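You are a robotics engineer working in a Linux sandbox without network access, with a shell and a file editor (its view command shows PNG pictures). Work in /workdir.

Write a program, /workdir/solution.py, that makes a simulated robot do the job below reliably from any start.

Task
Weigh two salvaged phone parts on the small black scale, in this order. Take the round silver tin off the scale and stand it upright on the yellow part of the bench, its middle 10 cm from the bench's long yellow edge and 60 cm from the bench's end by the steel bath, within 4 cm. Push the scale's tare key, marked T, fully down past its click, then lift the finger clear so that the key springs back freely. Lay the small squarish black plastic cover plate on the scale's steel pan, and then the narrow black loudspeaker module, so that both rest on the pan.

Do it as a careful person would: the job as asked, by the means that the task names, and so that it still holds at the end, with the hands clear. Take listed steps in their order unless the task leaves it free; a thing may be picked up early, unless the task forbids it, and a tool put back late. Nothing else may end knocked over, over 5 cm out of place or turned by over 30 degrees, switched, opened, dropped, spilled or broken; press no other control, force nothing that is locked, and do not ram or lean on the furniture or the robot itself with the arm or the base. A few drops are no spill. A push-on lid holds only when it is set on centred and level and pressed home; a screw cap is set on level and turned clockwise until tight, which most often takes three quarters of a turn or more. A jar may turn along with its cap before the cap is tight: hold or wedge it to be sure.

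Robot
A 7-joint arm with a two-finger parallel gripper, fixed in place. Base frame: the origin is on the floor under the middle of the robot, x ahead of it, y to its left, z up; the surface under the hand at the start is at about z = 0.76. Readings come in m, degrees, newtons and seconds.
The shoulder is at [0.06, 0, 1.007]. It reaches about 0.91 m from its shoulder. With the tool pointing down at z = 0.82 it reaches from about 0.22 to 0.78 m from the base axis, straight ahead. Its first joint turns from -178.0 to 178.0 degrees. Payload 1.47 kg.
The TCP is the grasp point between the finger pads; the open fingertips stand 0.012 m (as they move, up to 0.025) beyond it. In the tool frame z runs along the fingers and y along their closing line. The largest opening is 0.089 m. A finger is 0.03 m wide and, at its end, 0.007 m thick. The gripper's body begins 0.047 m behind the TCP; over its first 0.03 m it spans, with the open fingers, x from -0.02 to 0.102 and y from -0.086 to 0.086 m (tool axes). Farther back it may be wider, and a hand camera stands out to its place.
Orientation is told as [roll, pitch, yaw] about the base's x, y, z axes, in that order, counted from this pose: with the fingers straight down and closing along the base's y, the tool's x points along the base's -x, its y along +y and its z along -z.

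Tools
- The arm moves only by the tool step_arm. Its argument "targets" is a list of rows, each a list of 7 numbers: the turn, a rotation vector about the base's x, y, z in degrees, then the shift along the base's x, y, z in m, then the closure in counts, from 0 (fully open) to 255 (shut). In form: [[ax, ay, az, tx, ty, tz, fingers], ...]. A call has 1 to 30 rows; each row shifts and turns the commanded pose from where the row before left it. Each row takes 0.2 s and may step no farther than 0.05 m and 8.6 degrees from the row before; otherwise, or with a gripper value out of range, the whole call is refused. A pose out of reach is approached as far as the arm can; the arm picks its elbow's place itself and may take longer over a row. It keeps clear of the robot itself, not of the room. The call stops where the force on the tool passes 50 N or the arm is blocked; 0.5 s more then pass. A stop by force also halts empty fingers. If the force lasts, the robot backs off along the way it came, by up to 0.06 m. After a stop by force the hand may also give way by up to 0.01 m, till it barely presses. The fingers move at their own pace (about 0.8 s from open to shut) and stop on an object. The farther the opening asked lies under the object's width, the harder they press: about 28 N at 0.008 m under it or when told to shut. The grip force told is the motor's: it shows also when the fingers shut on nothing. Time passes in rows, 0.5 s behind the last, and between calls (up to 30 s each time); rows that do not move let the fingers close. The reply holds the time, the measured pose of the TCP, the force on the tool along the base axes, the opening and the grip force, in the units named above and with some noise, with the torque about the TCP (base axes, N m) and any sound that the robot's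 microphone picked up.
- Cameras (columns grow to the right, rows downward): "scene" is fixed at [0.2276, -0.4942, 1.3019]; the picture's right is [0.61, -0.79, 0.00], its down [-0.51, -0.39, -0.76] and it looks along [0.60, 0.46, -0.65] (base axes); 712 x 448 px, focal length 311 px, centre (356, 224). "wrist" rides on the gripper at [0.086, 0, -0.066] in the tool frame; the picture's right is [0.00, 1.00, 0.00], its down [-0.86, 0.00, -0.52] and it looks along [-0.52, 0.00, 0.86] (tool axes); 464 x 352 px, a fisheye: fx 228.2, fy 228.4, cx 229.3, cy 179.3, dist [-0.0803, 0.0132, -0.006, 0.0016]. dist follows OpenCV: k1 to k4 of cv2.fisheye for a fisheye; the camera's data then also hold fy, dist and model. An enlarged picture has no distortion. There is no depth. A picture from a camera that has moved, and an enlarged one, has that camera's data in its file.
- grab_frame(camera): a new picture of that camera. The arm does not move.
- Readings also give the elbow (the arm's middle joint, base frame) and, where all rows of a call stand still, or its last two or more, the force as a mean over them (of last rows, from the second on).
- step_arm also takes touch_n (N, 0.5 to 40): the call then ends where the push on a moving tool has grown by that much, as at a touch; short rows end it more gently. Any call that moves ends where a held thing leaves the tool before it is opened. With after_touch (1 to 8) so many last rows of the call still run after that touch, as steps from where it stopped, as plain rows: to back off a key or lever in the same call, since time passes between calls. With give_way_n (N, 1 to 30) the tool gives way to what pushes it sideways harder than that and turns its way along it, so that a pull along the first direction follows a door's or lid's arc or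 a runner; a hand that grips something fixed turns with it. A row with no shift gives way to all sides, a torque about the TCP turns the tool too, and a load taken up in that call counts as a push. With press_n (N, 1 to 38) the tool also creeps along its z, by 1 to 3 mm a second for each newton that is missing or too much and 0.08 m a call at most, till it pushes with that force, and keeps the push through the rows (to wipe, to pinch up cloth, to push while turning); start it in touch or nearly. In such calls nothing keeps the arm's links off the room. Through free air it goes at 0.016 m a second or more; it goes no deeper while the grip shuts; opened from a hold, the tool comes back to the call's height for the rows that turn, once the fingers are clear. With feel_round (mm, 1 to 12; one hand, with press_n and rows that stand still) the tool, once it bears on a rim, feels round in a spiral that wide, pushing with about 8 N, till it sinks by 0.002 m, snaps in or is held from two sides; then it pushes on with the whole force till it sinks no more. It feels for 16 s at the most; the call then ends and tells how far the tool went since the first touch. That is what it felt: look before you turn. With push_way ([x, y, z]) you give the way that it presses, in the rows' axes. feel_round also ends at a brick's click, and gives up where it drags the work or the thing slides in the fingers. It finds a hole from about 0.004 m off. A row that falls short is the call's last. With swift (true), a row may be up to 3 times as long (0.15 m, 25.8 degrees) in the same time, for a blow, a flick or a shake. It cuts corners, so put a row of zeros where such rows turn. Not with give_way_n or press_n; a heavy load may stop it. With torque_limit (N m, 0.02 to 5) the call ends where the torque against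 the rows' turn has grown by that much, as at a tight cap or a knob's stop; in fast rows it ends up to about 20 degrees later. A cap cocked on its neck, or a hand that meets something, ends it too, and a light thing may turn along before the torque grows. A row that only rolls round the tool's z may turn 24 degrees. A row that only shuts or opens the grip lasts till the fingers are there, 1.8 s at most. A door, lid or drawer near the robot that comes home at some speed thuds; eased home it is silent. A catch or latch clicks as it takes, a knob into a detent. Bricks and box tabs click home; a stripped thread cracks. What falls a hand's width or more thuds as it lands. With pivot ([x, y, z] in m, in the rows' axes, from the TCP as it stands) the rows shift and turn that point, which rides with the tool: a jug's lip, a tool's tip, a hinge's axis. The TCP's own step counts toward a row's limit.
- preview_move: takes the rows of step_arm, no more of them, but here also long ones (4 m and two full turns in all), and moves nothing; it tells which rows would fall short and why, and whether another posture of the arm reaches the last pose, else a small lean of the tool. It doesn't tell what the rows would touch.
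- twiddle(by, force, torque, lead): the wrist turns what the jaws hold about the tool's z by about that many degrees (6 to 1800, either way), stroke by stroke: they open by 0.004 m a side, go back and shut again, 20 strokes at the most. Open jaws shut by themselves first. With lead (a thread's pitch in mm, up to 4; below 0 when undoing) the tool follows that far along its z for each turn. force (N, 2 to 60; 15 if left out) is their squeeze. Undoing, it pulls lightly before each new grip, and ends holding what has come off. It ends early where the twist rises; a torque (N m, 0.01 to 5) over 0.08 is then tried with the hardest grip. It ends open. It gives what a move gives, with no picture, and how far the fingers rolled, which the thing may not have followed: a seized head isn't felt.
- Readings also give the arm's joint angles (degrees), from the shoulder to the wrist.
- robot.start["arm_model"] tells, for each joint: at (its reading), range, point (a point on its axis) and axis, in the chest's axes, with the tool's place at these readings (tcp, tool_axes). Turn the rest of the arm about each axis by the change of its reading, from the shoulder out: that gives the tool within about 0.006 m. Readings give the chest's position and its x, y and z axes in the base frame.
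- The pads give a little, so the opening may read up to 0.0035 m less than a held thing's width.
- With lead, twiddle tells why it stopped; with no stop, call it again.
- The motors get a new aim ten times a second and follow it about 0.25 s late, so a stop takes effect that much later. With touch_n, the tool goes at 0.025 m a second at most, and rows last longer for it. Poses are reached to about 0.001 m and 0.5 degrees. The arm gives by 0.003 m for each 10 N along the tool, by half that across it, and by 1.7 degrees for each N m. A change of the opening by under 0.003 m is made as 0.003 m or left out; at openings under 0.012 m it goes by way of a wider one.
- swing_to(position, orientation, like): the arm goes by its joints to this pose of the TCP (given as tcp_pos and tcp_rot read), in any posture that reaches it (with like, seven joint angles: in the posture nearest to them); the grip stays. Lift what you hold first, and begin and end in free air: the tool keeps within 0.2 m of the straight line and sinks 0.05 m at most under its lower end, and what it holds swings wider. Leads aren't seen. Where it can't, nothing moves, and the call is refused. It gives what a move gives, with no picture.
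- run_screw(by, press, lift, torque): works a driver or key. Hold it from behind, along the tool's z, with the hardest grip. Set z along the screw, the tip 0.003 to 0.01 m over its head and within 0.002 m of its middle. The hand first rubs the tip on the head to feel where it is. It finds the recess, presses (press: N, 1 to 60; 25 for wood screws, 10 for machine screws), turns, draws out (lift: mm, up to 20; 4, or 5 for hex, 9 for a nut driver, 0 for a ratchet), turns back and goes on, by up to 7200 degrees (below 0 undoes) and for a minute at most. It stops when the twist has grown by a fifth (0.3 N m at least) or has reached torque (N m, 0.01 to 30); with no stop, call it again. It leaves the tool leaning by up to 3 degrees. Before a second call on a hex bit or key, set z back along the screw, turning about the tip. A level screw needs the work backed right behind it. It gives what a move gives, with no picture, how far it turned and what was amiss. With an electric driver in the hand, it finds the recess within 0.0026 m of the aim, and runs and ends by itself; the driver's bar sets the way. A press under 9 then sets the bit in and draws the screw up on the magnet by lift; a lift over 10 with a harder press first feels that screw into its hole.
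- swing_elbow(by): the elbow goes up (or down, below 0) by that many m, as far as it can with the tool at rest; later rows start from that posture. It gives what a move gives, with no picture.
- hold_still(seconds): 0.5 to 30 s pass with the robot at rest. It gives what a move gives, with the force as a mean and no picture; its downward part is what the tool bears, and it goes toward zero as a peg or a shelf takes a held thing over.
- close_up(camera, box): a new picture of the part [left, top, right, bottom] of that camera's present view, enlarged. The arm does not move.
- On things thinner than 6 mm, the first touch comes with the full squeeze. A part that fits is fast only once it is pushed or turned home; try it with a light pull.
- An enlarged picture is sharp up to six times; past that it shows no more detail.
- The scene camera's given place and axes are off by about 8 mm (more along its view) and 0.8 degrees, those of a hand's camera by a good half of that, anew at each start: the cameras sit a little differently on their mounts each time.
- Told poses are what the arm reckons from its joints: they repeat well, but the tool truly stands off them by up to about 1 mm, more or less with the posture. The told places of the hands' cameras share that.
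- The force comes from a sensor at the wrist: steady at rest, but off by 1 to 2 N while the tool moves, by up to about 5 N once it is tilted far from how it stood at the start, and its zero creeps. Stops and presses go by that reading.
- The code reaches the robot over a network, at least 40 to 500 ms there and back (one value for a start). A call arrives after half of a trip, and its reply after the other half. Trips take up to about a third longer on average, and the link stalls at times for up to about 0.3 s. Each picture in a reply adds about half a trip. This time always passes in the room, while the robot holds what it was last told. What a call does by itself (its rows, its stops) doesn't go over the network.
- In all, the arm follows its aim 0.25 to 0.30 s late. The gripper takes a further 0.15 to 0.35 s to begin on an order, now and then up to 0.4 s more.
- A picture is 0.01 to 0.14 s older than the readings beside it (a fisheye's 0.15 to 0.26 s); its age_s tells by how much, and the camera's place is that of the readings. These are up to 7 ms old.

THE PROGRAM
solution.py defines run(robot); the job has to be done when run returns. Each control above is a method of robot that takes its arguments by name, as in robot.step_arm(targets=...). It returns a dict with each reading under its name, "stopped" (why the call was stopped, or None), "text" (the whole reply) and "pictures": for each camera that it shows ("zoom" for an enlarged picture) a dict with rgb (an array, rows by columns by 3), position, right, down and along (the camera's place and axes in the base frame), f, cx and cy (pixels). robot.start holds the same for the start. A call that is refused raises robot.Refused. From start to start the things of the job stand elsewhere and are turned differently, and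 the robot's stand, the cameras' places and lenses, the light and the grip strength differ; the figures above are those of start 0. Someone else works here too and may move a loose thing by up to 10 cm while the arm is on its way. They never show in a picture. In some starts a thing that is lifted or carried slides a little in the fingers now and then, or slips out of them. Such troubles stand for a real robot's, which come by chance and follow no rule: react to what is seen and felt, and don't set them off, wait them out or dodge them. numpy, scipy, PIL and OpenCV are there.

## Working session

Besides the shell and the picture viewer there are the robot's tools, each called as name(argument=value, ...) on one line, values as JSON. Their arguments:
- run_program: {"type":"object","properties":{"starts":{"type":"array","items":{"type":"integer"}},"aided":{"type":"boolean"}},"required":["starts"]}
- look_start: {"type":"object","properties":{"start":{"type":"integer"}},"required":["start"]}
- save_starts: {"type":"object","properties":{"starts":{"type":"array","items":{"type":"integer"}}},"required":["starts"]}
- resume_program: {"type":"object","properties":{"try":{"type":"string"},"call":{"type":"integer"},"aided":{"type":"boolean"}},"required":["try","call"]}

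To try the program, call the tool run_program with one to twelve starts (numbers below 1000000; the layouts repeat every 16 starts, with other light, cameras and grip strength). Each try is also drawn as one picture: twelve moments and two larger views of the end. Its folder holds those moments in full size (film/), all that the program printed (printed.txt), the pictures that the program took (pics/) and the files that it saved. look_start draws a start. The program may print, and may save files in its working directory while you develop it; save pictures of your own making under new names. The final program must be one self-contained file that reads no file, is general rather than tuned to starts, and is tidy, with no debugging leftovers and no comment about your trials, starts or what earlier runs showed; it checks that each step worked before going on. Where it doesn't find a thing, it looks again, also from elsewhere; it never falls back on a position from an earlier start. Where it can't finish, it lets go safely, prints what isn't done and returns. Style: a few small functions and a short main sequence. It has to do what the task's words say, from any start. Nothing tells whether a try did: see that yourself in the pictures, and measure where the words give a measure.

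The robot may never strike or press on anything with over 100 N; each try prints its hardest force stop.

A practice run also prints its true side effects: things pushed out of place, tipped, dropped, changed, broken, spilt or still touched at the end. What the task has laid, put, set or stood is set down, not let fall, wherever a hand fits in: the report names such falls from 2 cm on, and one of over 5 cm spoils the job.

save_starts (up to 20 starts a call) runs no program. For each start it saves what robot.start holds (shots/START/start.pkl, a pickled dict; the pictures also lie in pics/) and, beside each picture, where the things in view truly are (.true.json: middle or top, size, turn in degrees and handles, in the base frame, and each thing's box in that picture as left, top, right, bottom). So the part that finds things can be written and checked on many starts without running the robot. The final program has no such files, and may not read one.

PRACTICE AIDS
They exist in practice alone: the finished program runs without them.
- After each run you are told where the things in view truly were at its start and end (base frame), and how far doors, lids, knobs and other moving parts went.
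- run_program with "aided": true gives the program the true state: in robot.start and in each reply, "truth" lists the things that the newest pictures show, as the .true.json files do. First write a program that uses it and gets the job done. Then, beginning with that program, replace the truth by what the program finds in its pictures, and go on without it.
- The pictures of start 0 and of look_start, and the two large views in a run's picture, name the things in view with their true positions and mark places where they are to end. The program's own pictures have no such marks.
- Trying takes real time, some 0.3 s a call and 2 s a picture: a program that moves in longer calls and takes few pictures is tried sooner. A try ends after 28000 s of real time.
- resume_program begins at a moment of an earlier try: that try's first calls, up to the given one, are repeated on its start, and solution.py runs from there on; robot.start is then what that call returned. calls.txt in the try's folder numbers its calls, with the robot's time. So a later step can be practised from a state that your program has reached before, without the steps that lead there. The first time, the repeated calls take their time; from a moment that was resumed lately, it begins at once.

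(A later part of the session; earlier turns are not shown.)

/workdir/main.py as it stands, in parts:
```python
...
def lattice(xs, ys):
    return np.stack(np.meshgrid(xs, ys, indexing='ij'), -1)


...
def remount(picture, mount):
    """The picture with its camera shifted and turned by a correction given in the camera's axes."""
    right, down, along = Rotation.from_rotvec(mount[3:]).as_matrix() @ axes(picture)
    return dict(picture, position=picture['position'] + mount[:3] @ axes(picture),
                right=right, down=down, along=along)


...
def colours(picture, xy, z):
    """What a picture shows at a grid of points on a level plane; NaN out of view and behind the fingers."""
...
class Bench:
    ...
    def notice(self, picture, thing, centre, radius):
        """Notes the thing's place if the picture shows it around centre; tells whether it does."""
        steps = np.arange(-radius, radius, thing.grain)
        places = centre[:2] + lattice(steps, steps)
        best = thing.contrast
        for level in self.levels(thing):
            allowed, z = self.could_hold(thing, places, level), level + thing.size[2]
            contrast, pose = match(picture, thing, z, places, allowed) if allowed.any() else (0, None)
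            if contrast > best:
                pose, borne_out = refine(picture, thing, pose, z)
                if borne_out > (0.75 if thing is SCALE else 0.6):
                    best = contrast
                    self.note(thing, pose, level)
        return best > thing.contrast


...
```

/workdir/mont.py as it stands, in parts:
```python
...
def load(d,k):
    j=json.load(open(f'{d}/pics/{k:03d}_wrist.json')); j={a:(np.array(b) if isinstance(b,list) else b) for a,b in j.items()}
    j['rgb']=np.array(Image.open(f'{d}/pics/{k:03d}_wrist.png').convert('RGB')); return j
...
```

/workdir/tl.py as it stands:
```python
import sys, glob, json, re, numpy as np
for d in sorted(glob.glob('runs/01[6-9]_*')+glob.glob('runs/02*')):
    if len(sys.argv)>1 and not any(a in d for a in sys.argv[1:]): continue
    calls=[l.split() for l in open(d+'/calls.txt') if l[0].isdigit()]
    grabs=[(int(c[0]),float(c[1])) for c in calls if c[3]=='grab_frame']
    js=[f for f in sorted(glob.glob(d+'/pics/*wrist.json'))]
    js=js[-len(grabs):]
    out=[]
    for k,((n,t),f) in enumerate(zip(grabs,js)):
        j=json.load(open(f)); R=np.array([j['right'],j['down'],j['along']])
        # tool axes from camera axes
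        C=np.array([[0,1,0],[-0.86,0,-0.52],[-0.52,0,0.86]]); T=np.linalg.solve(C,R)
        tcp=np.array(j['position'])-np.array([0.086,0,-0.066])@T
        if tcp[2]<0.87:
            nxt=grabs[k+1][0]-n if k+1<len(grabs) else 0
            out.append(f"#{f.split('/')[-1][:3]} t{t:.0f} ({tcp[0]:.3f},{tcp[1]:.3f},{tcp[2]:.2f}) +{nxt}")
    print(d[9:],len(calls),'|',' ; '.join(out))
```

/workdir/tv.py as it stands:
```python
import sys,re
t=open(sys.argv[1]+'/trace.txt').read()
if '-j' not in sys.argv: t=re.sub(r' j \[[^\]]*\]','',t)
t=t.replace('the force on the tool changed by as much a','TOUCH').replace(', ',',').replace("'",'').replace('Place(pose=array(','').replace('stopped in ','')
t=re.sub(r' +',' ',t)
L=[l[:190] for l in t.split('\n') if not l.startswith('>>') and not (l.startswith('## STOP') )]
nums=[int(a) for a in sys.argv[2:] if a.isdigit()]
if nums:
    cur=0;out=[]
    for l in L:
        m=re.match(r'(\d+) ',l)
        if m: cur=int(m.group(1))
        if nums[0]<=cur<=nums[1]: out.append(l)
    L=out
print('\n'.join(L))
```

run_program(starts=[82,91,92], aided=true)

```text
start 82: the program ran to its end; ended at 241 s after 143 calls; force stops 0; side effects: none; picture: runs/024_start82/film.png
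truly, at the start (base frame, m): solder paste tin middle [0.074, 0.682, 0.789], turned 135.0 degrees; tare key middle [0.052, 0.614, 0.781], slid to -0.0 (shut 0.0, open 0.002); main board cover middle [0.413, 0.438, 0.761], turned 144.0 degrees; scale pan top [0.074, 0.682, 0.782], turned 135.0 degrees; loudspeaker module middle [0.243, 0.439, 0.762], turned -146.0 degrees; parts scale middle [0.064, 0.672, 0.771], turned -45.0 degrees; bath start key middle [-0.097, 0.763, 0.792], slid to -0.0 (shut 0.0, open 0.002)
truly, at the end (base frame, m): solder paste tin middle [0.224, 0.513, 0.767], turned 135.0 degrees; yellow bench top top [0.643, 0.148, 0.76], turned 135.0 degrees; tare key middle [0.052, 0.614, 0.781], slid to -0.0 (shut 0.0, open 0.002); main board cover middle [0.055, 0.69, 0.783], turned -146.0 degrees; scale pan top [0.074, 0.681, 0.782], turned 135.0 degrees; loudspeaker module middle [0.09, 0.654, 0.784], turned -40.0 degrees; red phone middle [0.24, 0.636, 0.764], turned 139.0 degrees; parts scale middle [0.064, 0.672, 0.771], turned -45.0 degrees; bath start key middle [-0.097, 0.763, 0.792], slid to -0.0 (shut 0.0, open 0.002)
truly, parts that move: tare key slides from 0 (shut) to 2 (open) mm: -0 at the start, -0 to 1.5 on the way, -0 at the end; bath start key slides from 0 (shut) to 2 (open) mm: -0 at the start, -0 to -0 on the way, -0 at the end
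Done.
survey scale at [  98. -375.] -0.2   | pick tin 1 w34 l0 s0  | pick cov 1 w43 l0 s0  | DROP cov -7 79 | pick cov 1 w43 l0 s0  | pick lou 1 w22 l0 s0  | DROP lou -13 116 | pick lou 1 w22 l0 s0  t 240.4

start 91: the program ran to its end; ended at 277 s after 151 calls; force stops 0; side effects: none; picture: runs/024_start91/film.png
truly, at the start (base frame, m): solder paste tin middle [0.484, 0.48, 0.789], turned 90.0 degrees; yellow bench top top [0.51, -0.3, 0.76], turned 90.0 degrees; tare key middle [0.421, 0.448, 0.781], slid to -0.0 (shut 0.0, open 0.002); main board cover middle [0.638, 0.007, 0.761], turned 128.0 degrees; scale pan top [0.484, 0.48, 0.782], turned 90.0 degrees; loudspeaker module middle [0.599, 0.195, 0.762], turned -13.0 degrees; display panel middle [0.746, -0.131, 0.761], turned 91.0 degrees; red phone middle [0.57, 0.33, 0.764], turned 94.0 degrees
truly, at the end (base frame, m): yellow bench top top [0.51, -0.3, 0.76], turned 90.0 degrees; board depth camera middle [0.742, -0.344, 0.763], turned 90.0 degrees; old battery middle [0.791, -0.568, 0.762], turned 90.0 degrees; board main camera middle [0.752, -0.343, 0.763], turned 90.0 degrees; clamp jaw middle [0.814, -0.495, 0.782], turned to -0.4 degrees (shut -17.0, open 30.0); spring clamp middle [0.806, -0.496, 0.767], turned -86.0 degrees; phone main board middle [0.768, -0.314, 0.761], turned 90.0 degrees; wide tissue pad middle [0.842, -0.479, 0.777], its own corners [[0.861, -0.505, 0.777], [0.846, -0.451, 0.777], [0.828, -0.452, 0.777], [0.83, -0.508, 0.777]], 100% lying open; clamp jaw middle [0.877, -0.523, 0.782], turned to -0.4 degrees (shut -17.0, open 30.0); small label middle [0.866, -0.419, 0.76], turned 74.0 degrees; clamped phone middle [0.881, -0.489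, 0.772], turned 90.0 degrees; spring clamp middle [0.877, -0.531, 0.767], turned 0.0 degrees; clamp jaw middle [0.894, -0.461, 0.782], turned to -0.4 degrees (shut -17.0, open 30.0); spring clamp middle [0.894, -0.453, 0.767], turned 178.0 degrees; pull ring middle [0.834, -0.268, 0.77], turned to -0.3 degrees (shut -18.0, open 194.0); small tissue pad middle [0.917, -0.498, 0.778], its own corners [[0.937, -0.516, 0.776], [0.938, -0.479, 0.776], [0.897, -0.493, 0.777], [0.895, -0.502, 0.776]], 93% lying open
truly, parts that move: tare key slides from 0 (shut) to 2 (open) mm: -0 at the start, -0 to 1.5 on the way, -0 at the end; bath start key slides from 0 (shut) to 2 (open) mm: -0 at the start, -0 to -0 on the way, -0 at the end; clamp jaw turns from -17 (shut) to 30 (open) degrees: -0.4 at the start, -0.4 to -0.4 on the way, -0.4 at the end; clamp jaw turns from -17 (shut) to 30 (open) degrees: -0.4 at the start, -0.4 to -0.4 on the way, -0.4 at the end; clamp jaw turns from -17 (shut) to 30 (open) degrees: -0.4 at the start, -0.4 to -0.4 on the way, -0.4 at the end; clamp jaw turns from -17 (shut) to 30 (open) degrees: -0.4 at the start, -0.4 to -0.4 on the way, -0.4 at the end; pull ring turns from -18 (shut) to 194 (open) degrees: -0.3 at the start, -0.3 to -0.3 on the way, -0.3 at the end
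Stopped: the loudspeaker was not found. Not done: lay the loudspeaker on the pan; confirm that all is still in place.
survey scale at [  98. -377.] -0.2   | pick tin 1 w34 l0 s0  | pick cov 1 w43 l0 s0  | STOP 76 stopped in row 22: the held thing left the tool | DROP cov -2 77 | pick cov 1 w43 l0 s0  | pick lou 1 w22 l0 s0  | DROP lou -3 118 t 277.0

start 92: the program ran to its end; ended at 238 s after 129 calls; force stops 0; side effects: none; picture: runs/024_start92/film.png
truly, at the start (base frame, m): solder paste tin middle [0.038, 0.717, 0.789], turned 135.0 degrees; yellow bench top top [0.608, 0.184, 0.76], turned 135.0 degrees; tare key middle [0.016, 0.65, 0.781], slid to -0.0 (shut 0.0, open 0.002); main board cover middle [0.42, 0.304, 0.761], turned 64.0 degrees; scale pan top [0.038, 0.717, 0.782], turned 135.0 degrees; loudspeaker module middle [0.242, 0.564, 0.762], turned 27.0 degrees; red phone middle [0.205, 0.672, 0.764], turned 139.0 degrees; parts scale middle [0.028, 0.707, 0.771], turned -45.0 degrees
truly, at the end (base frame, m): solder paste tin middle [0.187, 0.552, 0.767], turned -135.0 degrees; yellow bench top top [0.608, 0.184, 0.76], turned 135.0 degrees; tare key middle [0.016, 0.65, 0.781], slid to -0.0 (shut 0.0, open 0.002); main board cover middle [0.06, 0.649, 0.773], turned -143.0 degrees; scale pan top [0.038, 0.717, 0.782], turned 135.0 degrees; loudspeaker module middle [0.242, 0.564, 0.762], turned 27.0 degrees; board depth camera middle [0.803, 0.316, 0.763], turned 135.0 degrees; board main camera middle [0.81, 0.324, 0.763], turned 135.0 degrees; old battery middle [0.996, 0.193, 0.762], turned 135.0 degrees; clamp jaw middle [0.961, 0.26, 0.782], turned to -0.4 degrees (shut -17.0, open 30.0); spring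 clamp middle [0.956, 0.254, 0.767], turned -42.0 degrees; phone main board middle [0.8, 0.356, 0.761], turned 135.0 degrees; wide tissue pad middle [0.97, 0.292, 0.777], its own corners [[1.001, 0.287, 0.777], [0.953, 0.314, 0.777], [0.941, 0.301, 0.777], [0.981, 0.262, 0.777]], 100% lying open; clamp jaw middle [1.025, 0.285, 0.782], turned to -0.4 degrees (shut -17.0, open 30.0); small label middle [0.944, 0.351, 0.76], turned 119.0 degrees; spring clamp middle [1.031, 0.28, 0.767], turned 45.0 degrees
truly, parts that move: tare key slides from 0 (shut) to 2 (open) mm: -0 at the start, -0 to 1.5 on the way, -0 at the end; bath start key slides from 0 (shut) to 2 (open) mm: -0 at the start, -0 to -0 on the way, -0 at the end; pull ring turns from -18 (shut) to 194 (open) degrees: -0.3 at the start, -0.3 to -0.3 on the way, -0.3 at the end; clamp jaw turns from -17 (shut) to 30 (open) degrees: -0.4 at the start, -0.4 to -0.4 on the way, -0.4 at the end; clamp jaw turns from -17 (shut) to 30 (open) degrees: -0.4 at the start, -0.4 to -0.4 on the way, -0.4 at the end; clamp jaw turns from -17 (shut) to 30 (open) degrees: -0.4 at the start, -0.4 to -0.4 on the way, -0.4 at the end; clamp jaw turns from -17 (shut) to 30 (open) degrees: -0.4 at the start, -0.4 to -0.4 on the way, -0.4 at the end
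Stopped: the cover plate was not found. Not done: lay the cover plate on the pan; lay the loudspeaker on the pan; confirm that all is still in place.
WRONG 20 loudspeaker [0.41, 'b0.94', 0.25] err [-2.7 11.9] 0.5 z [0.76, 0.764] tilt 0 | survey scale at [ 100. -377.] -0.1   | pick tin 0 w34 l6 s0  | pick tin 1 w34 l0 s0  | pick cov 1 w43 l9 s0  | DROP cov -7 89 | pick cov 0 w57 l15 s11  t 238.0
```

```bash
cd /workdir && python tv.py runs/024_start91 119 129 | grep -E "see loud" | cut -c1-170 | head -4; python tv.py runs/024_start92 90 112 | grep -E "see cov" | cut -c1-170 | head -7; python - <<'E'
import pickle, numpy as np, cv2, main as M
from PIL import Image
ims=[]
for d,n0,c,ks in (('runs/024_start91',118,(0.49,0.43),(0,1,2,3)),('runs/024_start92',89,(0.06,0.649),(0,2,3,4))):
    row=[]; E=[e for e in pickle.load(open(d+'/log.pkl','rb')) if e['n']>n0]
    for e in [E[k] for k in ks]:
        p=M.remount(e['pic'],e['mount']); s=np.arange(0.06,-0.06,-0.0005)
        im=(255*(np.nan_to_num(M.colours(p,np.array(c)+M.lattice(s,s),0.772))/255)**0.6).astype('u1').copy()
        cv2.putText(im,f"{d[-2:]} #{e['n']}",(4,16),0,0.55,(255,0,0),2); row.append(im)
    print(d,[(t['name'][:8],t['centre'],t['tilt']) for t in E[0]['truth'] if t['name'] in('main board cover','loudspeaker module')])
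    ims.append(np.hstack(row))
Image.fromarray(np.vstack(ims)).save('m.png')
E
```

```text
 see loudspeaker 0.15 False [0.24,0.25] 
 see loudspeaker 0.15 False [0.32,0.3] 
 see loudspeaker 0.15 False [0.27,0.23] 
 see loudspeaker 0.15 False [0.34,0.27] 
 see cover plate 0.15 True [0.37,b0.62,0.25] [ 0.0625, 0.6538,35.9351]),level=0.76) err [2.5 4.8] -12.6 z [0.755,0.792] tilt 34
 see cover plate 0.015 False [0.16,0.1] 
 see cover plate 0.15 False [0.42,b0.55,0.23] 
 see cover plate 0.15 False [0.31,0.22] 
 see cover plate 0.15 False [0.25,0.22] 
 see cover plate 0.15 False [0.35,0.2] 
 see cover plate 0.15 False [0.18,0.11] 
runs/024_start91 [('main boa', [0.478, 0.501, 0.783], 0), ('loudspea', [0.463, 0.423, 0.771], 90)]
runs/024_start92 [('main boa', [0.06, 0.649, 0.773], 34), ('loudspea', [0.242, 0.564, 0.762], 0)]
```

View /workdir/m.png

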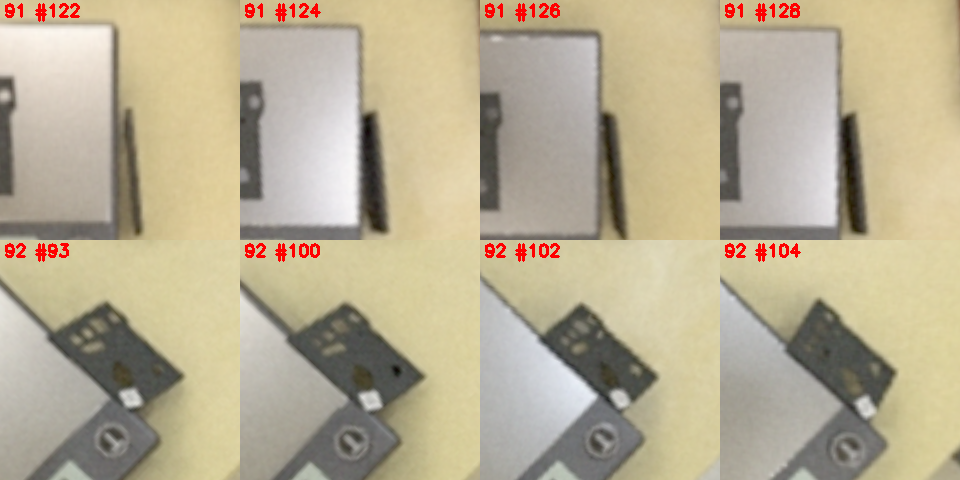

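```bash
cd /workdir && sed -i 's/(0.75 if thing is SCALE else 0.6)/(0.75 if thing is SCALE else 0.5)/' main.py && cp main.py main_v5.py && cp main.py solution.py && python -c "import solution" && awk 'length>120{print FILENAME": "FNR": "length}' solution.py; diff main_v3.py solution.py | grep '^>' ; python -c "print([s%16 for s in range(5008,5024)])"
```

```text
> COVER_BERTH = (0.077, 0.053)
>                 if borne_out > (0.75 if thing is SCALE else 0.5):
>     """Poses on the pan and their costs. The cover plate's berth is a corner, to leave room for the loudspeaker."""
>         corners = to_local(bench.pan(), to_world(poses[:, None], box(*COVER_BERTH)))
>     return level == PAN_Z and rim > -0.004 and room > -0.001 and speaker_has_room(bench)
> def still_there(arm, bench, thing):
>     """Takes a last look from close by, which refines the thing's pose; tells whether it lies as planned."""
>     planned = bench.places[thing].pose
>     if not bench.notice(arm.look(), thing, planned, 0.015):
>     return distance(pose, planned) < 0.006 and abs(pose[2] - planned[2]) < 8
> 
> def pick(arm, bench, thing, grip, close_look):
>     """Goes down round the thing, feels for the surface and grips; tells whether the thing is held."""
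>     pose, level = bench.places[thing]
>     opening = grip.width + grip.spare
>     arm.hover(low, low[3], lean=grip.lean)
>     arm.opening = min(grip.width + 0.03, WIDE_OPEN)
>     if not arm.descend(low, 0.04) or (close_look and not still_there(arm, bench, thing)):
>         return False
> 
>     low = stances(pinch_frames(grip, bench.places[thing].pose), level, grip.lean, opening)
>     """Presses lightly on a part with the shut fingertips and slides it along, unless they land on the scale."""
>     touched = arm.descend(start, 0.022) and not arm.rise(-0.029, pace=0.001, touch_n=2)
>     if touched and arm.stance[2] < start[2] + 0.016:
>         arm.step([[0, 0, 0, *(end - start)[:3] / 15]] * 15, press_n=3, push_way=[0, 0, -1])
>     """Moves a thing to its goal, again and again if need be, until a picture shows it there.
> 
>     The slanting close look misjudges a part that leans or is half hidden, so every other try does without it.
>     """
>         elif pick(arm, bench, thing, grip, close_look=len(failed) % 2 == 0):
>         left_at = bench.places[thing].pose
>         if distance(find(arm, bench, thing).pose, left_at) > 0.005:
>             bring(arm, bench, thing)
[0, 1, 2, 3, 4, 5, 6, 7, 8, 9, 10, 11, 12, 13, 14, 15]
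```

run_program(starts=[5008,5009,5010,5011,5012,5013,5014,5015], aided=false)

```text
start 5008: the program ran to its end; ended at 211 s after 111 calls; force stops 0; side effects: none; picture: runs/025_start5008/film.png
truly, at the start (base frame, m): solder paste tin middle [0.484, 0.48, 0.789], turned 90.0 degrees; yellow bench top top [0.51, -0.3, 0.76], turned 90.0 degrees; tare key middle [0.421, 0.448, 0.781], slid to -0.0 (shut 0.0, open 0.002); main board cover middle [0.485, 0.111, 0.761], turned -134.0 degrees; scale pan top [0.484, 0.48, 0.782], turned 90.0 degrees; loudspeaker module middle [0.437, 0.383, 0.762], turned 89.0 degrees; parts scale middle [0.47, 0.48, 0.771], turned -90.0 degrees; red phone middle [0.57, 0.33, 0.764], turned 94.0 degrees; bath start key middle [0.421, 0.658, 0.792], slid to -0.0 (shut 0.0, open 0.002); ultrasonic bath middle [0.48, 0.71, 0.818], turned -90.0 degrees
truly, at the end (base frame, m): solder paste tin middle [0.471, 0.254, 0.767], turned 90.0 degrees; yellow bench top top [0.51, -0.3, 0.76], turned 90.0 degrees; tare key middle [0.421, 0.448, 0.781], slid to -0.0 (shut 0.0, open 0.002); main board cover middle [0.475, 0.5, 0.783], turned -12.0 degrees; scale pan top [0.484, 0.48, 0.782], turned 90.0 degrees; loudspeaker module middle [0.474, 0.45, 0.784], turned 95.0 degrees; red phone middle [0.57, 0.33, 0.764], turned 94.0 degrees; parts scale middle [0.47, 0.48, 0.771], turned -90.0 degrees; heat pad plug middle [0.772, 0.36, 0.845], turned 90.0 degrees; heat pad cord middle [0.852, 0.353, 0.771]; bath start key middle [0.421, 0.658, 0.792], slid to -0.0 (shut 0.0, open 0.002)
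truly, parts that move: tare key slides from 0 (shut) to 2 (open) mm: -0 at the start, -0 to 1.5 on the way, -0 at the end; bath start key slides from 0 (shut) to 2 (open) mm: -0 at the start, -0 to -0 on the way, -0 at the end
Done.

start 5009: the program ran to its end; ended at 289 s after 150 calls; force stops 0; side effects: none; picture: runs/025_start5009/film.png
truly, at the start (base frame, m): solder paste tin middle [0.074, 0.682, 0.789], turned 135.0 degrees; yellow bench top top [0.643, 0.148, 0.76], turned 135.0 degrees; tare key middle [0.052, 0.614, 0.781], slid to -0.0 (shut 0.0, open 0.002); main board cover middle [0.481, 0.323, 0.761], turned -81.0 degrees; scale pan top [0.074, 0.682, 0.782], turned 135.0 degrees; loudspeaker module middle [0.346, 0.534, 0.762], turned -81.0 degrees; red phone middle [0.24, 0.636, 0.764], turned 139.0 degrees; parts scale middle [0.064, 0.672, 0.771], turned -45.0 degrees
truly, at the end (base frame, m): solder paste tin middle [0.221, 0.512, 0.767], turned 135.0 degrees; yellow bench top top [0.643, 0.148, 0.76], turned 135.0 degrees; tare key middle [0.052, 0.615, 0.781], slid to -0.0 (shut 0.0, open 0.002); main board cover middle [0.054, 0.673, 0.783], turned 122.0 degrees; scale pan top [0.074, 0.682, 0.782], turned 135.0 degrees; loudspeaker module middle [0.1, 0.697, 0.784], turned -131.0 degrees; red phone middle [0.24, 0.636, 0.764], turned 139.0 degrees; parts scale middle [0.064, 0.672, 0.771], turned -45.0 degrees; heat pad cord middle [0.424, 0.852, 0.771]; bath start key middle [-0.097, 0.763, 0.792], slid to -0.0 (shut 0.0, open 0.002)
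truly, parts that move: tare key slides from 0 (shut) to 2 (open) mm: -0 at the start, -0 to 1.5 on the way, -0 at the end; bath start key slides from 0 (shut) to 2 (open) mm: -0 at the start, -0 to -0 on the way, -0 at the end; pull ring turns from -18 (shut) to 194 (open) degrees: -0.3 at the start, -0.3 to -0.3 on the way, -0.3 at the end
Done.

start 5010: the program ran to its end; ended at 254 s after 125 calls; force stops 0; side effects: none; picture: runs/025_start5010/film.png
truly, at the start (base frame, m): solder paste tin middle [0.074, 0.682, 0.789], turned 135.0 degrees; yellow bench top top [0.643, 0.148, 0.76], turned 135.0 degrees; tare key middle [0.052, 0.614, 0.781], slid to -0.0 (shut 0.0, open 0.002); main board cover middle [0.413, 0.438, 0.761], turned 144.0 degrees; scale pan top [0.074, 0.682, 0.782], turned 135.0 degrees; loudspeaker module middle [0.243, 0.439, 0.762], turned -146.0 degrees; red phone middle [0.24, 0.636, 0.764], turned 139.0 degrees
truly, at the end (base frame, m): solder paste tin middle [0.223, 0.512, 0.767], turned 135.0 degrees; yellow bench top top [0.643, 0.148, 0.76], turned 135.0 degrees; tare key middle [0.052, 0.615, 0.781], slid to -0.0 (shut 0.0, open 0.002); main board cover middle [0.055, 0.695, 0.783], turned -148.0 degrees; scale pan top [0.074, 0.682, 0.782], turned 135.0 degrees; loudspeaker module middle [0.088, 0.658, 0.784], turned -41.0 degrees; red phone middle [0.24, 0.636, 0.764], turned 139.0 degrees; parts scale middle [0.064, 0.672, 0.771], turned -45.0 degrees; bath start key middle [-0.097, 0.763, 0.792], slid to -0.0 (shut 0.0, open 0.002)
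truly, parts that move: tare key slides from 0 (shut) to 2 (open) mm: -0 at the start, -0 to 1.5 on the way, -0 at the end; bath start key slides from 0 (shut) to 2 (open) mm: -0 at the start, -0 to -0 on the way, -0 at the end
Done.

start 5011: the program ran to its end; ended at 225 s after 131 calls; force stops 0; side effects: none; picture: runs/025_start5011/film.png
truly, at the start (base frame, m): solder paste tin middle [0.074, 0.682, 0.789], turned 135.0 degrees; yellow bench top top [0.643, 0.148, 0.76], turned 135.0 degrees; tare key middle [0.052, 0.614, 0.781], slid to -0.0 (shut 0.0, open 0.002); main board cover middle [0.379, 0.492, 0.761], turned -19.0 degrees; scale pan top [0.074, 0.682, 0.782], turned 135.0 degrees; loudspeaker module middle [0.371, 0.633, 0.762], turned 26.0 degrees; red phone middle [0.24, 0.636, 0.764], turned 139.0 degrees
truly, at the end (base frame, m): solder paste tin middle [0.222, 0.514, 0.767], turned 133.0 degrees; yellow bench top top [0.643, 0.148, 0.76], turned 135.0 degrees; tare key middle [0.052, 0.615, 0.781], slid to -0.0 (shut 0.0, open 0.002); main board cover middle [0.05, 0.686, 0.783], turned 34.0 degrees; scale pan top [0.074, 0.682, 0.782], turned 135.0 degrees; loudspeaker module middle [0.094, 0.667, 0.784], turned -39.0 degrees; red phone middle [0.24, 0.636, 0.764], turned 139.0 degrees; parts scale middle [0.064, 0.672, 0.771], turned -45.0 degrees; heat pad cord middle [0.424, 0.852, 0.771]; bath start key middle [-0.097, 0.763, 0.792], slid to -0.0 (shut 0.0, open 0.002)
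truly, parts that move: tare key slides from 0 (shut) to 2 (open) mm: -0 at the start, -0 to 1.5 on the way, -0 at the end; bath start key slides from 0 (shut) to 2 (open) mm: -0 at the start, -0 to -0 on the way, -0 at the end
Done.

start 5012: the program ran to its end; ended at 189 s after 110 calls; force stops 0; side effects: none; picture: runs/025_start5012/film.png
truly, at the start (base frame, m): solder paste tin middle [0.484, 0.48, 0.789], turned 90.0 degrees; yellow bench top top [0.51, -0.3, 0.76], turned 90.0 degrees; tare key middle [0.421, 0.448, 0.781], slid to -0.0 (shut 0.0, open 0.002); main board cover middle [0.41, 0.094, 0.761], turned -54.0 degrees; scale pan top [0.484, 0.48, 0.782], turned 90.0 degrees; loudspeaker module middle [0.515, 0.19, 0.762], turned 137.0 degrees; red phone middle [0.57, 0.33, 0.764], turned 94.0 degrees; parts scale middle [0.47, 0.48, 0.771], turned -90.0 degrees
truly, at the end (base frame, m): solder paste tin middle [0.471, 0.258, 0.767], turned 90.0 degrees; yellow bench top top [0.51, -0.3, 0.76], turned 90.0 degrees; tare key middle [0.421, 0.448, 0.781], slid to -0.0 (shut 0.0, open 0.002); main board cover middle [0.476, 0.5, 0.783], turned -12.0 degrees; scale pan top [0.484, 0.48, 0.782], turned 90.0 degrees; loudspeaker module middle [0.476, 0.451, 0.784], turned -85.0 degrees; red phone middle [0.57, 0.33, 0.764], turned 94.0 degrees; parts scale middle [0.47, 0.48, 0.771], turned -90.0 degrees; heat pad cord middle [0.852, 0.353, 0.771]; bath start key middle [0.421, 0.658, 0.792], slid to -0.0 (shut 0.0, open 0.002)
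truly, parts that move: tare key slides from 0 (shut) to 2 (open) mm: -0 at the start, -0 to 1.5 on the way, -0 at the end; bath start key slides from 0 (shut) to 2 (open) mm: -0 at the start, -0 to -0 on the way, -0 at the end
Done.

start 5013: the program ran to its end; ended at 220 s after 109 calls; force stops 0; side effects: none; picture: runs/025_start5013/film.png
truly, at the start (base frame, m): solder paste tin middle [0.109, 0.717, 0.789], turned 135.0 degrees; yellow bench top top [0.679, 0.184, 0.76], turned 135.0 degrees; tare key middle [0.087, 0.65, 0.781], slid to -0.0 (shut 0.0, open 0.002); main board cover middle [0.395, 0.374, 0.761], turned 162.0 degrees; scale pan top [0.109, 0.717, 0.782], turned 135.0 degrees; loudspeaker module middle [0.292, 0.583, 0.762], turned 25.0 degrees
truly, at the end (base frame, m): solder paste tin middle [0.25, 0.546, 0.767], turned 135.0 degrees; yellow bench top top [0.679, 0.184, 0.76], turned 135.0 degrees; tare key middle [0.087, 0.65, 0.781], slid to -0.0 (shut 0.0, open 0.002); main board cover middle [0.089, 0.729, 0.783], turned -147.0 degrees; scale pan top [0.109, 0.717, 0.782], turned 135.0 degrees; loudspeaker module middle [0.123, 0.693, 0.784], turned 139.0 degrees; red phone middle [0.276, 0.672, 0.764], turned 139.0 degrees; parts scale middle [0.099, 0.707, 0.771], turned -45.0 degrees; bath start key middle [-0.061, 0.798, 0.792], slid to -0.0 (shut 0.0, open 0.002); heat pad cord middle [0.459, 0.887, 0.771]
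truly, parts that move: tare key slides from 0 (shut) to 2 (open) mm: -0 at the start, -0 to 1.5 on the way, -0 at the end; bath start key slides from 0 (shut) to 2 (open) mm: -0 at the start, -0 to -0 on the way, -0 at the end
Done.

start 5014: the program ran to its end; ended at 272 s after 120 calls; force stops 0; side effects: none; picture: runs/025_start5014/film.png
truly, at the start (base frame, m): solder paste tin middle [0.484, 0.48, 0.789], turned 90.0 degrees; yellow bench top top [0.51, -0.3, 0.76], turned 90.0 degrees; tare key middle [0.421, 0.448, 0.781], slid to -0.0 (shut 0.0, open 0.002); main board cover middle [0.629, 0.052, 0.761], turned 175.0 degrees; scale pan top [0.484, 0.48, 0.782], turned 90.0 degrees; loudspeaker module middle [0.608, 0.42, 0.762], turned 97.0 degrees; display panel middle [0.746, -0.131, 0.761], turned 91.0 degrees
truly, at the end (base frame, m): solder paste tin middle [0.469, 0.256, 0.767], turned 90.0 degrees; yellow bench top top [0.51, -0.3, 0.76], turned 90.0 degrees; tare key middle [0.421, 0.448, 0.781], slid to -0.0 (shut 0.0, open 0.002); main board cover middle [0.468, 0.49, 0.783], turned -101.0 degrees; scale pan top [0.484, 0.48, 0.782], turned 90.0 degrees; loudspeaker module middle [0.516, 0.489, 0.784], turned 5.0 degrees; red phone middle [0.57, 0.33, 0.764], turned 94.0 degrees; parts scale middle [0.47, 0.48, 0.771], turned -90.0 degrees; bath start key middle [0.421, 0.658, 0.792], slid to -0.0 (shut 0.0, open 0.002)
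truly, parts that move: tare key slides from 0 (shut) to 2 (open) mm: -0 at the start, -0 to 1.5 on the way, -0 at the end; bath start key slides from 0 (shut) to 2 (open) mm: -0 at the start, -0 to -0 on the way, -0 at the end
Done.

start 5015: the program ran to its end; ended at 259 s after 127 calls; force stops 0; side effects: none; picture: runs/025_start5015/film.png
truly, at the start (base frame, m): solder paste tin middle [0.074, 0.682, 0.789], turned 135.0 degrees; yellow bench top top [0.643, 0.148, 0.76], turned 135.0 degrees; tare key middle [0.052, 0.614, 0.781], slid to -0.0 (shut 0.0, open 0.002); main board cover middle [0.475, 0.44, 0.761], turned 93.0 degrees; scale pan top [0.074, 0.682, 0.782], turned 135.0 degrees; loudspeaker module middle [0.324, 0.527, 0.762], turned 38.0 degrees
truly, at the end (base frame, m): solder paste tin middle [0.22, 0.514, 0.767], turned 135.0 degrees; yellow bench top top [0.643, 0.148, 0.76], turned 135.0 degrees; tare key middle [0.052, 0.615, 0.781], slid to -0.0 (shut 0.0, open 0.002); main board cover middle [0.056, 0.694, 0.783], turned -148.0 degrees; scale pan top [0.074, 0.682, 0.782], turned 135.0 degrees; loudspeaker module middle [0.088, 0.655, 0.784], turned 140.0 degrees; red phone middle [0.24, 0.636, 0.764], turned 139.0 degrees; parts scale middle [0.064, 0.672, 0.771], turned -45.0 degrees; bath start key middle [-0.097, 0.763, 0.792], slid to -0.0 (shut 0.0, open 0.002)
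truly, parts that move: tare key slides from 0 (shut) to 2 (open) mm: -0 at the start, -0 to 1.5 on the way, -0 at the end; bath start key slides from 0 (shut) to 2 (open) mm: -0 at the start, -0 to -0 on the way, -0 at the end; pull ring turns from -18 (shut) to 194 (open) degrees: -0.3 at the start, -0.3 to -0.3 on the way, -0.3 at the end
Done.
```

run_program(starts=[5016,5017,5018,5019,5020,5021,5022,5023], aided=false)

```text
start 5016: the program ran to its end; ended at 189 s after 110 calls; force stops 0; side effects: none; picture: runs/026_start5016/film.png
truly, at the start (base frame, m): solder paste tin middle [0.038, 0.717, 0.789], turned 135.0 degrees; yellow bench top top [0.608, 0.184, 0.76], turned 135.0 degrees; tare key middle [0.016, 0.65, 0.781], slid to -0.0 (shut 0.0, open 0.002); main board cover middle [0.461, 0.39, 0.761], turned -3.0 degrees; scale pan top [0.038, 0.717, 0.782], turned 135.0 degrees; loudspeaker module middle [0.266, 0.596, 0.762], turned -54.0 degrees; red phone middle [0.205, 0.672, 0.764], turned 139.0 degrees
truly, at the end (base frame, m): solder paste tin middle [0.186, 0.544, 0.767], turned 135.0 degrees; yellow bench top top [0.608, 0.184, 0.76], turned 135.0 degrees; tare key middle [0.016, 0.65, 0.781], slid to -0.0 (shut 0.0, open 0.002); main board cover middle [0.015, 0.721, 0.783], turned 33.0 degrees; scale pan top [0.038, 0.717, 0.782], turned 135.0 degrees; loudspeaker module middle [0.052, 0.689, 0.784], turned -41.0 degrees; red phone middle [0.205, 0.672, 0.764], turned 139.0 degrees; parts scale middle [0.028, 0.707, 0.771], turned -45.0 degrees; bath start key middle [-0.132, 0.798, 0.792], slid to -0.0 (shut 0.0, open 0.002); heat pad cord middle [0.389, 0.887, 0.771]
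truly, parts that move: tare key slides from 0 (shut) to 2 (open) mm: -0 at the start, -0 to 1.5 on the way, -0 at the end; bath start key slides from 0 (shut) to 2 (open) mm: -0 at the start, -0 to -0 on the way, -0 at the end
Done.

start 5017: the program ran to its end; ended at 227 s after 125 calls; force stops 0; side effects: none; picture: runs/026_start5017/film.png
truly, at the start (base frame, m): solder paste tin middle [0.484, 0.48, 0.789], turned 90.0 degrees; yellow bench top top [0.51, -0.3, 0.76], turned 90.0 degrees; tare key middle [0.421, 0.448, 0.781], slid to -0.0 (shut 0.0, open 0.002); main board cover middle [0.581, 0.057, 0.761], turned -65.0 degrees; scale pan top [0.484, 0.48, 0.782], turned 90.0 degrees; loudspeaker module middle [0.601, 0.511, 0.762], turned 132.0 degrees; red phone middle [0.57, 0.33, 0.764], turned 94.0 degrees; display panel middle [0.746, -0.131, 0.761], turned 91.0 degrees
truly, at the end (base frame, m): solder paste tin middle [0.471, 0.255, 0.767], turned 90.0 degrees; yellow bench top top [0.51, -0.3, 0.76], turned 90.0 degrees; tare key middle [0.421, 0.448, 0.781], slid to -0.0 (shut 0.0, open 0.002); main board cover middle [0.476, 0.501, 0.783], turned -12.0 degrees; scale pan top [0.484, 0.48, 0.782], turned 90.0 degrees; loudspeaker module middle [0.475, 0.451, 0.784], turned 95.0 degrees; red phone middle [0.57, 0.33, 0.764], turned 94.0 degrees; parts scale middle [0.47, 0.48, 0.771], turned -90.0 degrees; heat pad cord middle [0.852, 0.353, 0.771]; bath start key middle [0.421, 0.658, 0.792], slid to -0.0 (shut 0.0, open 0.002)
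truly, parts that move: tare key slides from 0 (shut) to 2 (open) mm: -0 at the start, -0 to 1.5 on the way, -0 at the end; bath start key slides from 0 (shut) to 2 (open) mm: -0 at the start, -0 to -0 on the way, -0 at the end
Done.

start 5018: the program ran to its end; ended at 189 s after 111 calls; force stops 0; side effects: none; picture: runs/026_start5018/film.png
truly, at the start (base frame, m): solder paste tin middle [0.109, 0.717, 0.789], turned 135.0 degrees; yellow bench top top [0.679, 0.184, 0.76], turned 135.0 degrees; tare key middle [0.087, 0.65, 0.781], slid to -0.0 (shut 0.0, open 0.002); main board cover middle [0.444, 0.317, 0.761], turned 94.0 degrees; scale pan top [0.109, 0.717, 0.782], turned 135.0 degrees; loudspeaker module middle [0.309, 0.412, 0.762], turned 107.0 degrees; parts scale middle [0.099, 0.707, 0.771], turned -45.0 degrees; red phone middle [0.276, 0.672, 0.764], turned 139.0 degrees; bath start key middle [-0.061, 0.798, 0.792], slid to -0.0 (shut 0.0, open 0.002)
truly, at the end (base frame, m): solder paste tin middle [0.26, 0.545, 0.767], turned 135.0 degrees; yellow bench top top [0.679, 0.184, 0.76], turned 135.0 degrees; tare key middle [0.087, 0.65, 0.781], slid to -0.0 (shut 0.0, open 0.002); main board cover middle [0.088, 0.726, 0.783], turned -147.0 degrees; scale pan top [0.109, 0.717, 0.782], turned 135.0 degrees; loudspeaker module middle [0.123, 0.693, 0.784], turned 140.0 degrees; red phone middle [0.276, 0.672, 0.764], turned 139.0 degrees; parts scale middle [0.099, 0.707, 0.771], turned -45.0 degrees; heat pad plug middle [0.397, 0.836, 0.845], turned 135.0 degrees; battery charger plug middle [0.298, 0.935, 0.845], turned 135.0 degrees; heat pad cord middle [0.459, 0.887, 0.771]; bath start key middle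 [-0.061, 0.798, 0.792], slid to -0.0 (shut 0.0, open 0.002)
truly, parts that move: tare key slides from 0 (shut) to 2 (open) mm: -0 at the start, -0 to 1.5 on the way, -0 at the end; bath start key slides from 0 (shut) to 2 (open) mm: -0 at the start, -0 to -0 on the way, -0 at the end
Done.

start 5019: the program ran to its end; ended at 210 s after 111 calls; force stops 0; side effects: none; picture: runs/026_start5019/film.png
truly, at the start (base frame, m): solder paste tin middle [0.484, 0.48, 0.789], turned 90.0 degrees; yellow bench top top [0.51, -0.3, 0.76], turned 90.0 degrees; tare key middle [0.421, 0.448, 0.781], slid to -0.0 (shut 0.0, open 0.002); main board cover middle [0.638, 0.007, 0.761], turned 128.0 degrees; scale pan top [0.484, 0.48, 0.782], turned 90.0 degrees; loudspeaker module middle [0.599, 0.195, 0.762], turned -13.0 degrees; parts scale middle [0.47, 0.48, 0.771], turned -90.0 degrees; bath start key middle [0.421, 0.658, 0.792], slid to -0.0 (shut 0.0, open 0.002); red phone middle [0.57, 0.33, 0.764], turned 94.0 degrees
truly, at the end (base frame, m): solder paste tin middle [0.471, 0.258, 0.767], turned 90.0 degrees; yellow bench top top [0.51, -0.3, 0.76], turned 90.0 degrees; tare key middle [0.421, 0.448, 0.781], slid to -0.0 (shut 0.0, open 0.002); main board cover middle [0.477, 0.501, 0.783], turned 169.0 degrees; scale pan top [0.484, 0.48, 0.782], turned 90.0 degrees; loudspeaker module middle [0.476, 0.452, 0.784], turned 95.0 degrees; red phone middle [0.57, 0.33, 0.764], turned 94.0 degrees; parts scale middle [0.47, 0.48, 0.771], turned -90.0 degrees; heat pad cord middle [0.852, 0.353, 0.771]; bath start key middle [0.421, 0.658, 0.792], slid to -0.0 (shut 0.0, open 0.002)
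truly, parts that move: tare key slides from 0 (shut) to 2 (open) mm: -0 at the start, -0 to 1.5 on the way, -0 at the end; bath start key slides from 0 (shut) to 2 (open) mm: -0 at the start, -0 to -0 on the way, -0 at the end; tweezer leaf turns from 0 (shut) to 4 (open) degrees: -0 at the start, -0 to -0 on the way, -0 at the end; swivel cap turns from 0 (shut) to 360 (open) degrees: 0.1 at the start, 0.1 to 0.1 on the way, 0.1 at the end
Done.

start 5020: the program ran to its end; ended at 224 s after 118 calls; force stops 0; side effects: none; picture: runs/026_start5020/film.png
truly, at the start (base frame, m): solder paste tin middle [0.038, 0.717, 0.789], turned 135.0 degrees; yellow bench top top [0.608, 0.184, 0.76], turned 135.0 degrees; tare key middle [0.016, 0.65, 0.781], slid to -0.0 (shut 0.0, open 0.002); main board cover middle [0.42, 0.304, 0.761], turned 64.0 degrees; scale pan top [0.038, 0.717, 0.782], turned 135.0 degrees; loudspeaker module middle [0.242, 0.564, 0.762], turned 27.0 degrees; display panel middle [0.656, 0.47, 0.761], turned 136.0 degrees
truly, at the end (base frame, m): solder paste tin middle [0.185, 0.55, 0.767], turned 139.0 degrees; yellow bench top top [0.608, 0.184, 0.76], turned 135.0 degrees; tare key middle [0.016, 0.65, 0.781], slid to -0.0 (shut 0.0, open 0.002); main board cover middle [0.021, 0.728, 0.783], turned -146.0 degrees; scale pan top [0.038, 0.717, 0.782], turned 135.0 degrees; loudspeaker module middle [0.053, 0.69, 0.784], turned 140.0 degrees; red phone middle [0.205, 0.672, 0.764], turned 139.0 degrees; parts scale middle [0.028, 0.707, 0.771], turned -45.0 degrees; bath start key middle [-0.132, 0.798, 0.792], slid to -0.0 (shut 0.0, open 0.002)
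truly, parts that move: tare key slides from 0 (shut) to 2 (open) mm: -0 at the start, -0 to 1.5 on the way, -0 at the end; bath start key slides from 0 (shut) to 2 (open) mm: -0 at the start, -0 to -0 on the way, -0 at the end; pull ring turns from -18 (shut) to 194 (open) degrees: -0.3 at the start, -0.3 to -0.3 on the way, -0.3 at the end
Done.

start 5021: the program ran to its end; ended at 207 s after 109 calls; force stops 0; side effects: none; picture: runs/026_start5021/film.png
truly, at the start (base frame, m): solder paste tin middle [0.484, 0.48, 0.789], turned 90.0 degrees; yellow bench top top [0.51, -0.3, 0.76], turned 90.0 degrees; tare key middle [0.421, 0.448, 0.781], slid to -0.0 (shut 0.0, open 0.002); main board cover middle [0.512, 0.061, 0.761], turned 54.0 degrees; scale pan top [0.484, 0.48, 0.782], turned 90.0 degrees; loudspeaker module middle [0.465, 0.184, 0.762], turned -7.0 degrees; red phone middle [0.57, 0.33, 0.764], turned 94.0 degrees; parts scale middle [0.47, 0.48, 0.771], turned -90.0 degrees
truly, at the end (base frame, m): solder paste tin middle [0.472, 0.254, 0.767], turned 90.0 degrees; yellow bench top top [0.51, -0.3, 0.76], turned 90.0 degrees; tare key middle [0.421, 0.448, 0.781], slid to -0.0 (shut 0.0, open 0.002); main board cover middle [0.477, 0.5, 0.783], turned 168.0 degrees; scale pan top [0.484, 0.48, 0.782], turned 90.0 degrees; loudspeaker module middle [0.476, 0.45, 0.784], turned 94.0 degrees; red phone middle [0.57, 0.33, 0.764], turned 94.0 degrees; parts scale middle [0.47, 0.48, 0.771], turned -90.0 degrees; heat pad cord middle [0.852, 0.353, 0.771]; bath start key middle [0.421, 0.658, 0.792], slid to -0.0 (shut 0.0, open 0.002)
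truly, parts that move: tare key slides from 0 (shut) to 2 (open) mm: -0 at the start, -0 to 1.5 on the way, -0 at the end; bath start key slides from 0 (shut) to 2 (open) mm: -0 at the start, -0 to -0 on the way, -0 at the end
Done.

start 5022: the program ran to its end; ended at 201 s after 124 calls; force stops 0; side effects: none; picture: runs/026_start5022/film.png
truly, at the start (base frame, m): solder paste tin middle [0.038, 0.717, 0.789], turned 135.0 degrees; yellow bench top top [0.608, 0.184, 0.76], turned 135.0 degrees; tare key middle [0.016, 0.65, 0.781], slid to -0.0 (shut 0.0, open 0.002); main board cover middle [0.324, 0.474, 0.761], turned -4.0 degrees; scale pan top [0.038, 0.717, 0.782], turned 135.0 degrees; loudspeaker module middle [0.098, 0.533, 0.762], turned -162.0 degrees; parts scale middle [0.028, 0.707, 0.771], turned -45.0 degrees
truly, at the end (base frame, m): solder paste tin middle [0.189, 0.548, 0.767], turned 135.0 degrees; yellow bench top top [0.608, 0.184, 0.76], turned 135.0 degrees; tare key middle [0.016, 0.65, 0.781], slid to -0.0 (shut 0.0, open 0.002); main board cover middle [0.017, 0.724, 0.783], turned 34.0 degrees; scale pan top [0.038, 0.717, 0.782], turned 135.0 degrees; loudspeaker module middle [0.053, 0.689, 0.784], turned -41.0 degrees; red phone middle [0.205, 0.672, 0.764], turned 139.0 degrees; parts scale middle [0.028, 0.707, 0.771], turned -45.0 degrees; heat pad plug middle [0.327, 0.836, 0.845], turned 135.0 degrees; battery charger plug middle [0.228, 0.935, 0.845], turned 135.0 degrees; heat pad cord middle [0.389, 0.887, 0.771]; bath start key middle [-0.132, 0.798, 0.792], slid to -0.0 (shut 0.0, open 0.002)
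truly, parts that move: tare key slides from 0 (shut) to 2 (open) mm: -0 at the start, -0 to 1.5 on the way, -0 at the end; bath start key slides from 0 (shut) to 2 (open) mm: -0 at the start, -0 to -0 on the way, -0 at the end
Done.

start 5023: the program ran to its end; ended at 176 s after 107 calls; force stops 0; side effects: none; picture: runs/026_start5023/film.png
truly, at the start (base frame, m): solder paste tin middle [0.484, 0.48, 0.789], turned 90.0 degrees; yellow bench top top [0.51, -0.3, 0.76], turned 90.0 degrees; tare key middle [0.421, 0.448, 0.781], slid to -0.0 (shut 0.0, open 0.002); main board cover middle [0.536, 0.108, 0.761], turned 113.0 degrees; scale pan top [0.484, 0.48, 0.782], turned 90.0 degrees; loudspeaker module middle [0.424, 0.375, 0.762], turned -107.0 degrees; red phone middle [0.57, 0.33, 0.764], turned 94.0 degrees
truly, at the end (base frame, m): solder paste tin middle [0.469, 0.258, 0.767], turned 90.0 degrees; yellow bench top top [0.51, -0.3, 0.76], turned 90.0 degrees; tare key middle [0.421, 0.448, 0.781], slid to -0.0 (shut 0.0, open 0.002); main board cover middle [0.476, 0.501, 0.783], turned 170.0 degrees; scale pan top [0.484, 0.48, 0.782], turned 90.0 degrees; loudspeaker module middle [0.489, 0.453, 0.784], turned -85.0 degrees; red phone middle [0.57, 0.33, 0.764], turned 94.0 degrees; parts scale middle [0.47, 0.48, 0.771], turned -90.0 degrees; bath start key middle [0.421, 0.658, 0.792], slid to -0.0 (shut 0.0, open 0.002)
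truly, parts that move: tare key slides from 0 (shut) to 2 (open) mm: -0 at the start, -0 to 1.5 on the way, -0 at the end; bath start key slides from 0 (shut) to 2 (open) mm: -0 at the start, -0 to -0 on the way, -0 at the end
Done.
```

```bash
cd /workdir && python tl.py 025_ 026_; cmp main.py solution.py && echo same
```

```text
start5008 111 | #039 t54 (0.482,0.481,0.85) +16 ; #087 t132 (0.484,0.111,0.82) +17 ; #114 t179 (0.434,0.384,0.82) +16
start5009 150 | #038 t50 (0.072,0.683,0.84) +16 ; #086 t125 (0.479,0.325,0.82) +4 ; #098 t144 (0.411,0.344,0.82) +13 ; #118 t182 (0.082,0.563,0.82) +12 ; #135 t211 (0.052,0.660,0.84) +16 ; #159 t248 (0.344,0.535,0.83) +17
start5010 125 | #040 t55 (0.072,0.682,0.85) +16 ; #086 t130 (0.410,0.440,0.82) +11 ; #105 t163 (0.319,0.438,0.82) +17 ; #132 t214 (0.241,0.441,0.83) +17
start5011 131 | #037 t44 (0.072,0.681,0.85) +4 ; #048 t56 (0.104,0.682,0.85) +16 ; #094 t122 (0.379,0.493,0.82) +17 ; #134 t189 (0.346,0.599,0.82) +17
start5012 110 | #039 t46 (0.484,0.481,0.84) +16 ; #083 t110 (0.411,0.095,0.82) +17 ; #110 t156 (0.518,0.193,0.83) +17
start5013 109 | #039 t53 (0.108,0.719,0.85) +16 ; #087 t130 (0.393,0.376,0.82) +17 ; #115 t183 (0.288,0.585,0.83) +16
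start5014 120 | #040 t64 (0.482,0.481,0.85) +16 ; #086 t145 (0.627,0.052,0.82) +11 ; #129 t233 (0.604,0.420,0.82) +16
start5015 127 | #039 t53 (0.071,0.681,0.85) +16 ; #087 t132 (0.472,0.443,0.82) +12 ; #109 t169 (0.301,0.424,0.82) +17 ; #135 t218 (0.322,0.527,0.83) +17
start5016 110 | #038 t45 (0.038,0.716,0.85) +16 ; #083 t108 (0.463,0.389,0.82) +18 ; #111 t155 (0.264,0.594,0.83) +17
start5017 125 | #045 t58 (0.483,0.481,0.85) +16 ; #097 t138 (0.581,0.058,0.82) +17 ; #124 t185 (0.602,0.512,0.83) +16
start5018 111 | #036 t42 (0.108,0.716,0.85) +16 ; #084 t109 (0.443,0.316,0.83) +18 ; #112 t156 (0.307,0.410,0.82) +17
start5019 111 | #039 t51 (0.483,0.481,0.85) +16 ; #085 t120 (0.635,0.010,0.82) +18 ; #113 t172 (0.598,0.198,0.82) +17
start5020 118 | #038 t50 (0.039,0.716,0.85) +4 ; #049 t64 (-0.006,0.704,0.85) +16 ; #095 t137 (0.422,0.303,0.83) +18 ; #123 t190 (0.241,0.563,0.83) +16
start5021 109 | #038 t50 (0.481,0.480,0.85) +16 ; #084 t122 (0.512,0.063,0.82) +17 ; #111 t171 (0.462,0.185,0.83) +17
start5022 124 | #036 t42 (0.039,0.718,0.85) +12 ; #055 t68 (0.084,0.631,0.82) +16 ; #101 t128 (0.326,0.474,0.82) +17 ; #127 t171 (0.097,0.533,0.83) +16
start5023 107 | #037 t43 (0.484,0.480,0.85) +16 ; #082 t106 (0.534,0.110,0.82) +17 ; #109 t148 (0.423,0.376,0.83) +16
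same
```

```bash
cd /workdir && awk '$2>143 && $2<232 {printf "%s:%s%s ", $1,$2,($4=="grab_frame"?"*":"")}' runs/025_start5014/calls.txt; echo; awk '{printf "%s", ($4=="grab_frame"?"*":($4=="hold_still"?"h":"."))}' runs/026_start5017/calls.txt; echo;  awk '{printf "%s", ($4=="grab_frame"?"*":($4=="hold_still"?"h":"."))}' runs/026_start5021/calls.txt; echo; cat runs/02[56]_*/printed.txt | sort | uniq -c
```

```text
64:144.4 65:144.8* 66:146.8 67:148.6 68:151.2 69:153.8 70:155.0 71:157.3 72:158.7 73:160.5 74:162.7 75:168.7 76:169.1* 77:173.2 78:179.8 79:181.5 80:183.4 81:186.0 82:188.7 83:189.9 84:191.8 85:193.2 86:200.3 87:207.3 88:208.7 89:211.2 90:212.4 91:214.1 92:215.8 93:217.8 94:219.7 95:220.2* 96:223.1 97:223.6* 98:226.0 
...*.*.*.*.*.*.*.*..*.*.*.*.*.*.*..*...............*.*.*.*.*...h.h.h.h...*..*................*.*..*...............*.*.*.*.*.*
..*.*.*.*.*.*.*.*..*.*.*.*.*..*...............*.*...h.h.h.h...*..*................*.*..*................*.*.*
     16 Done.
```

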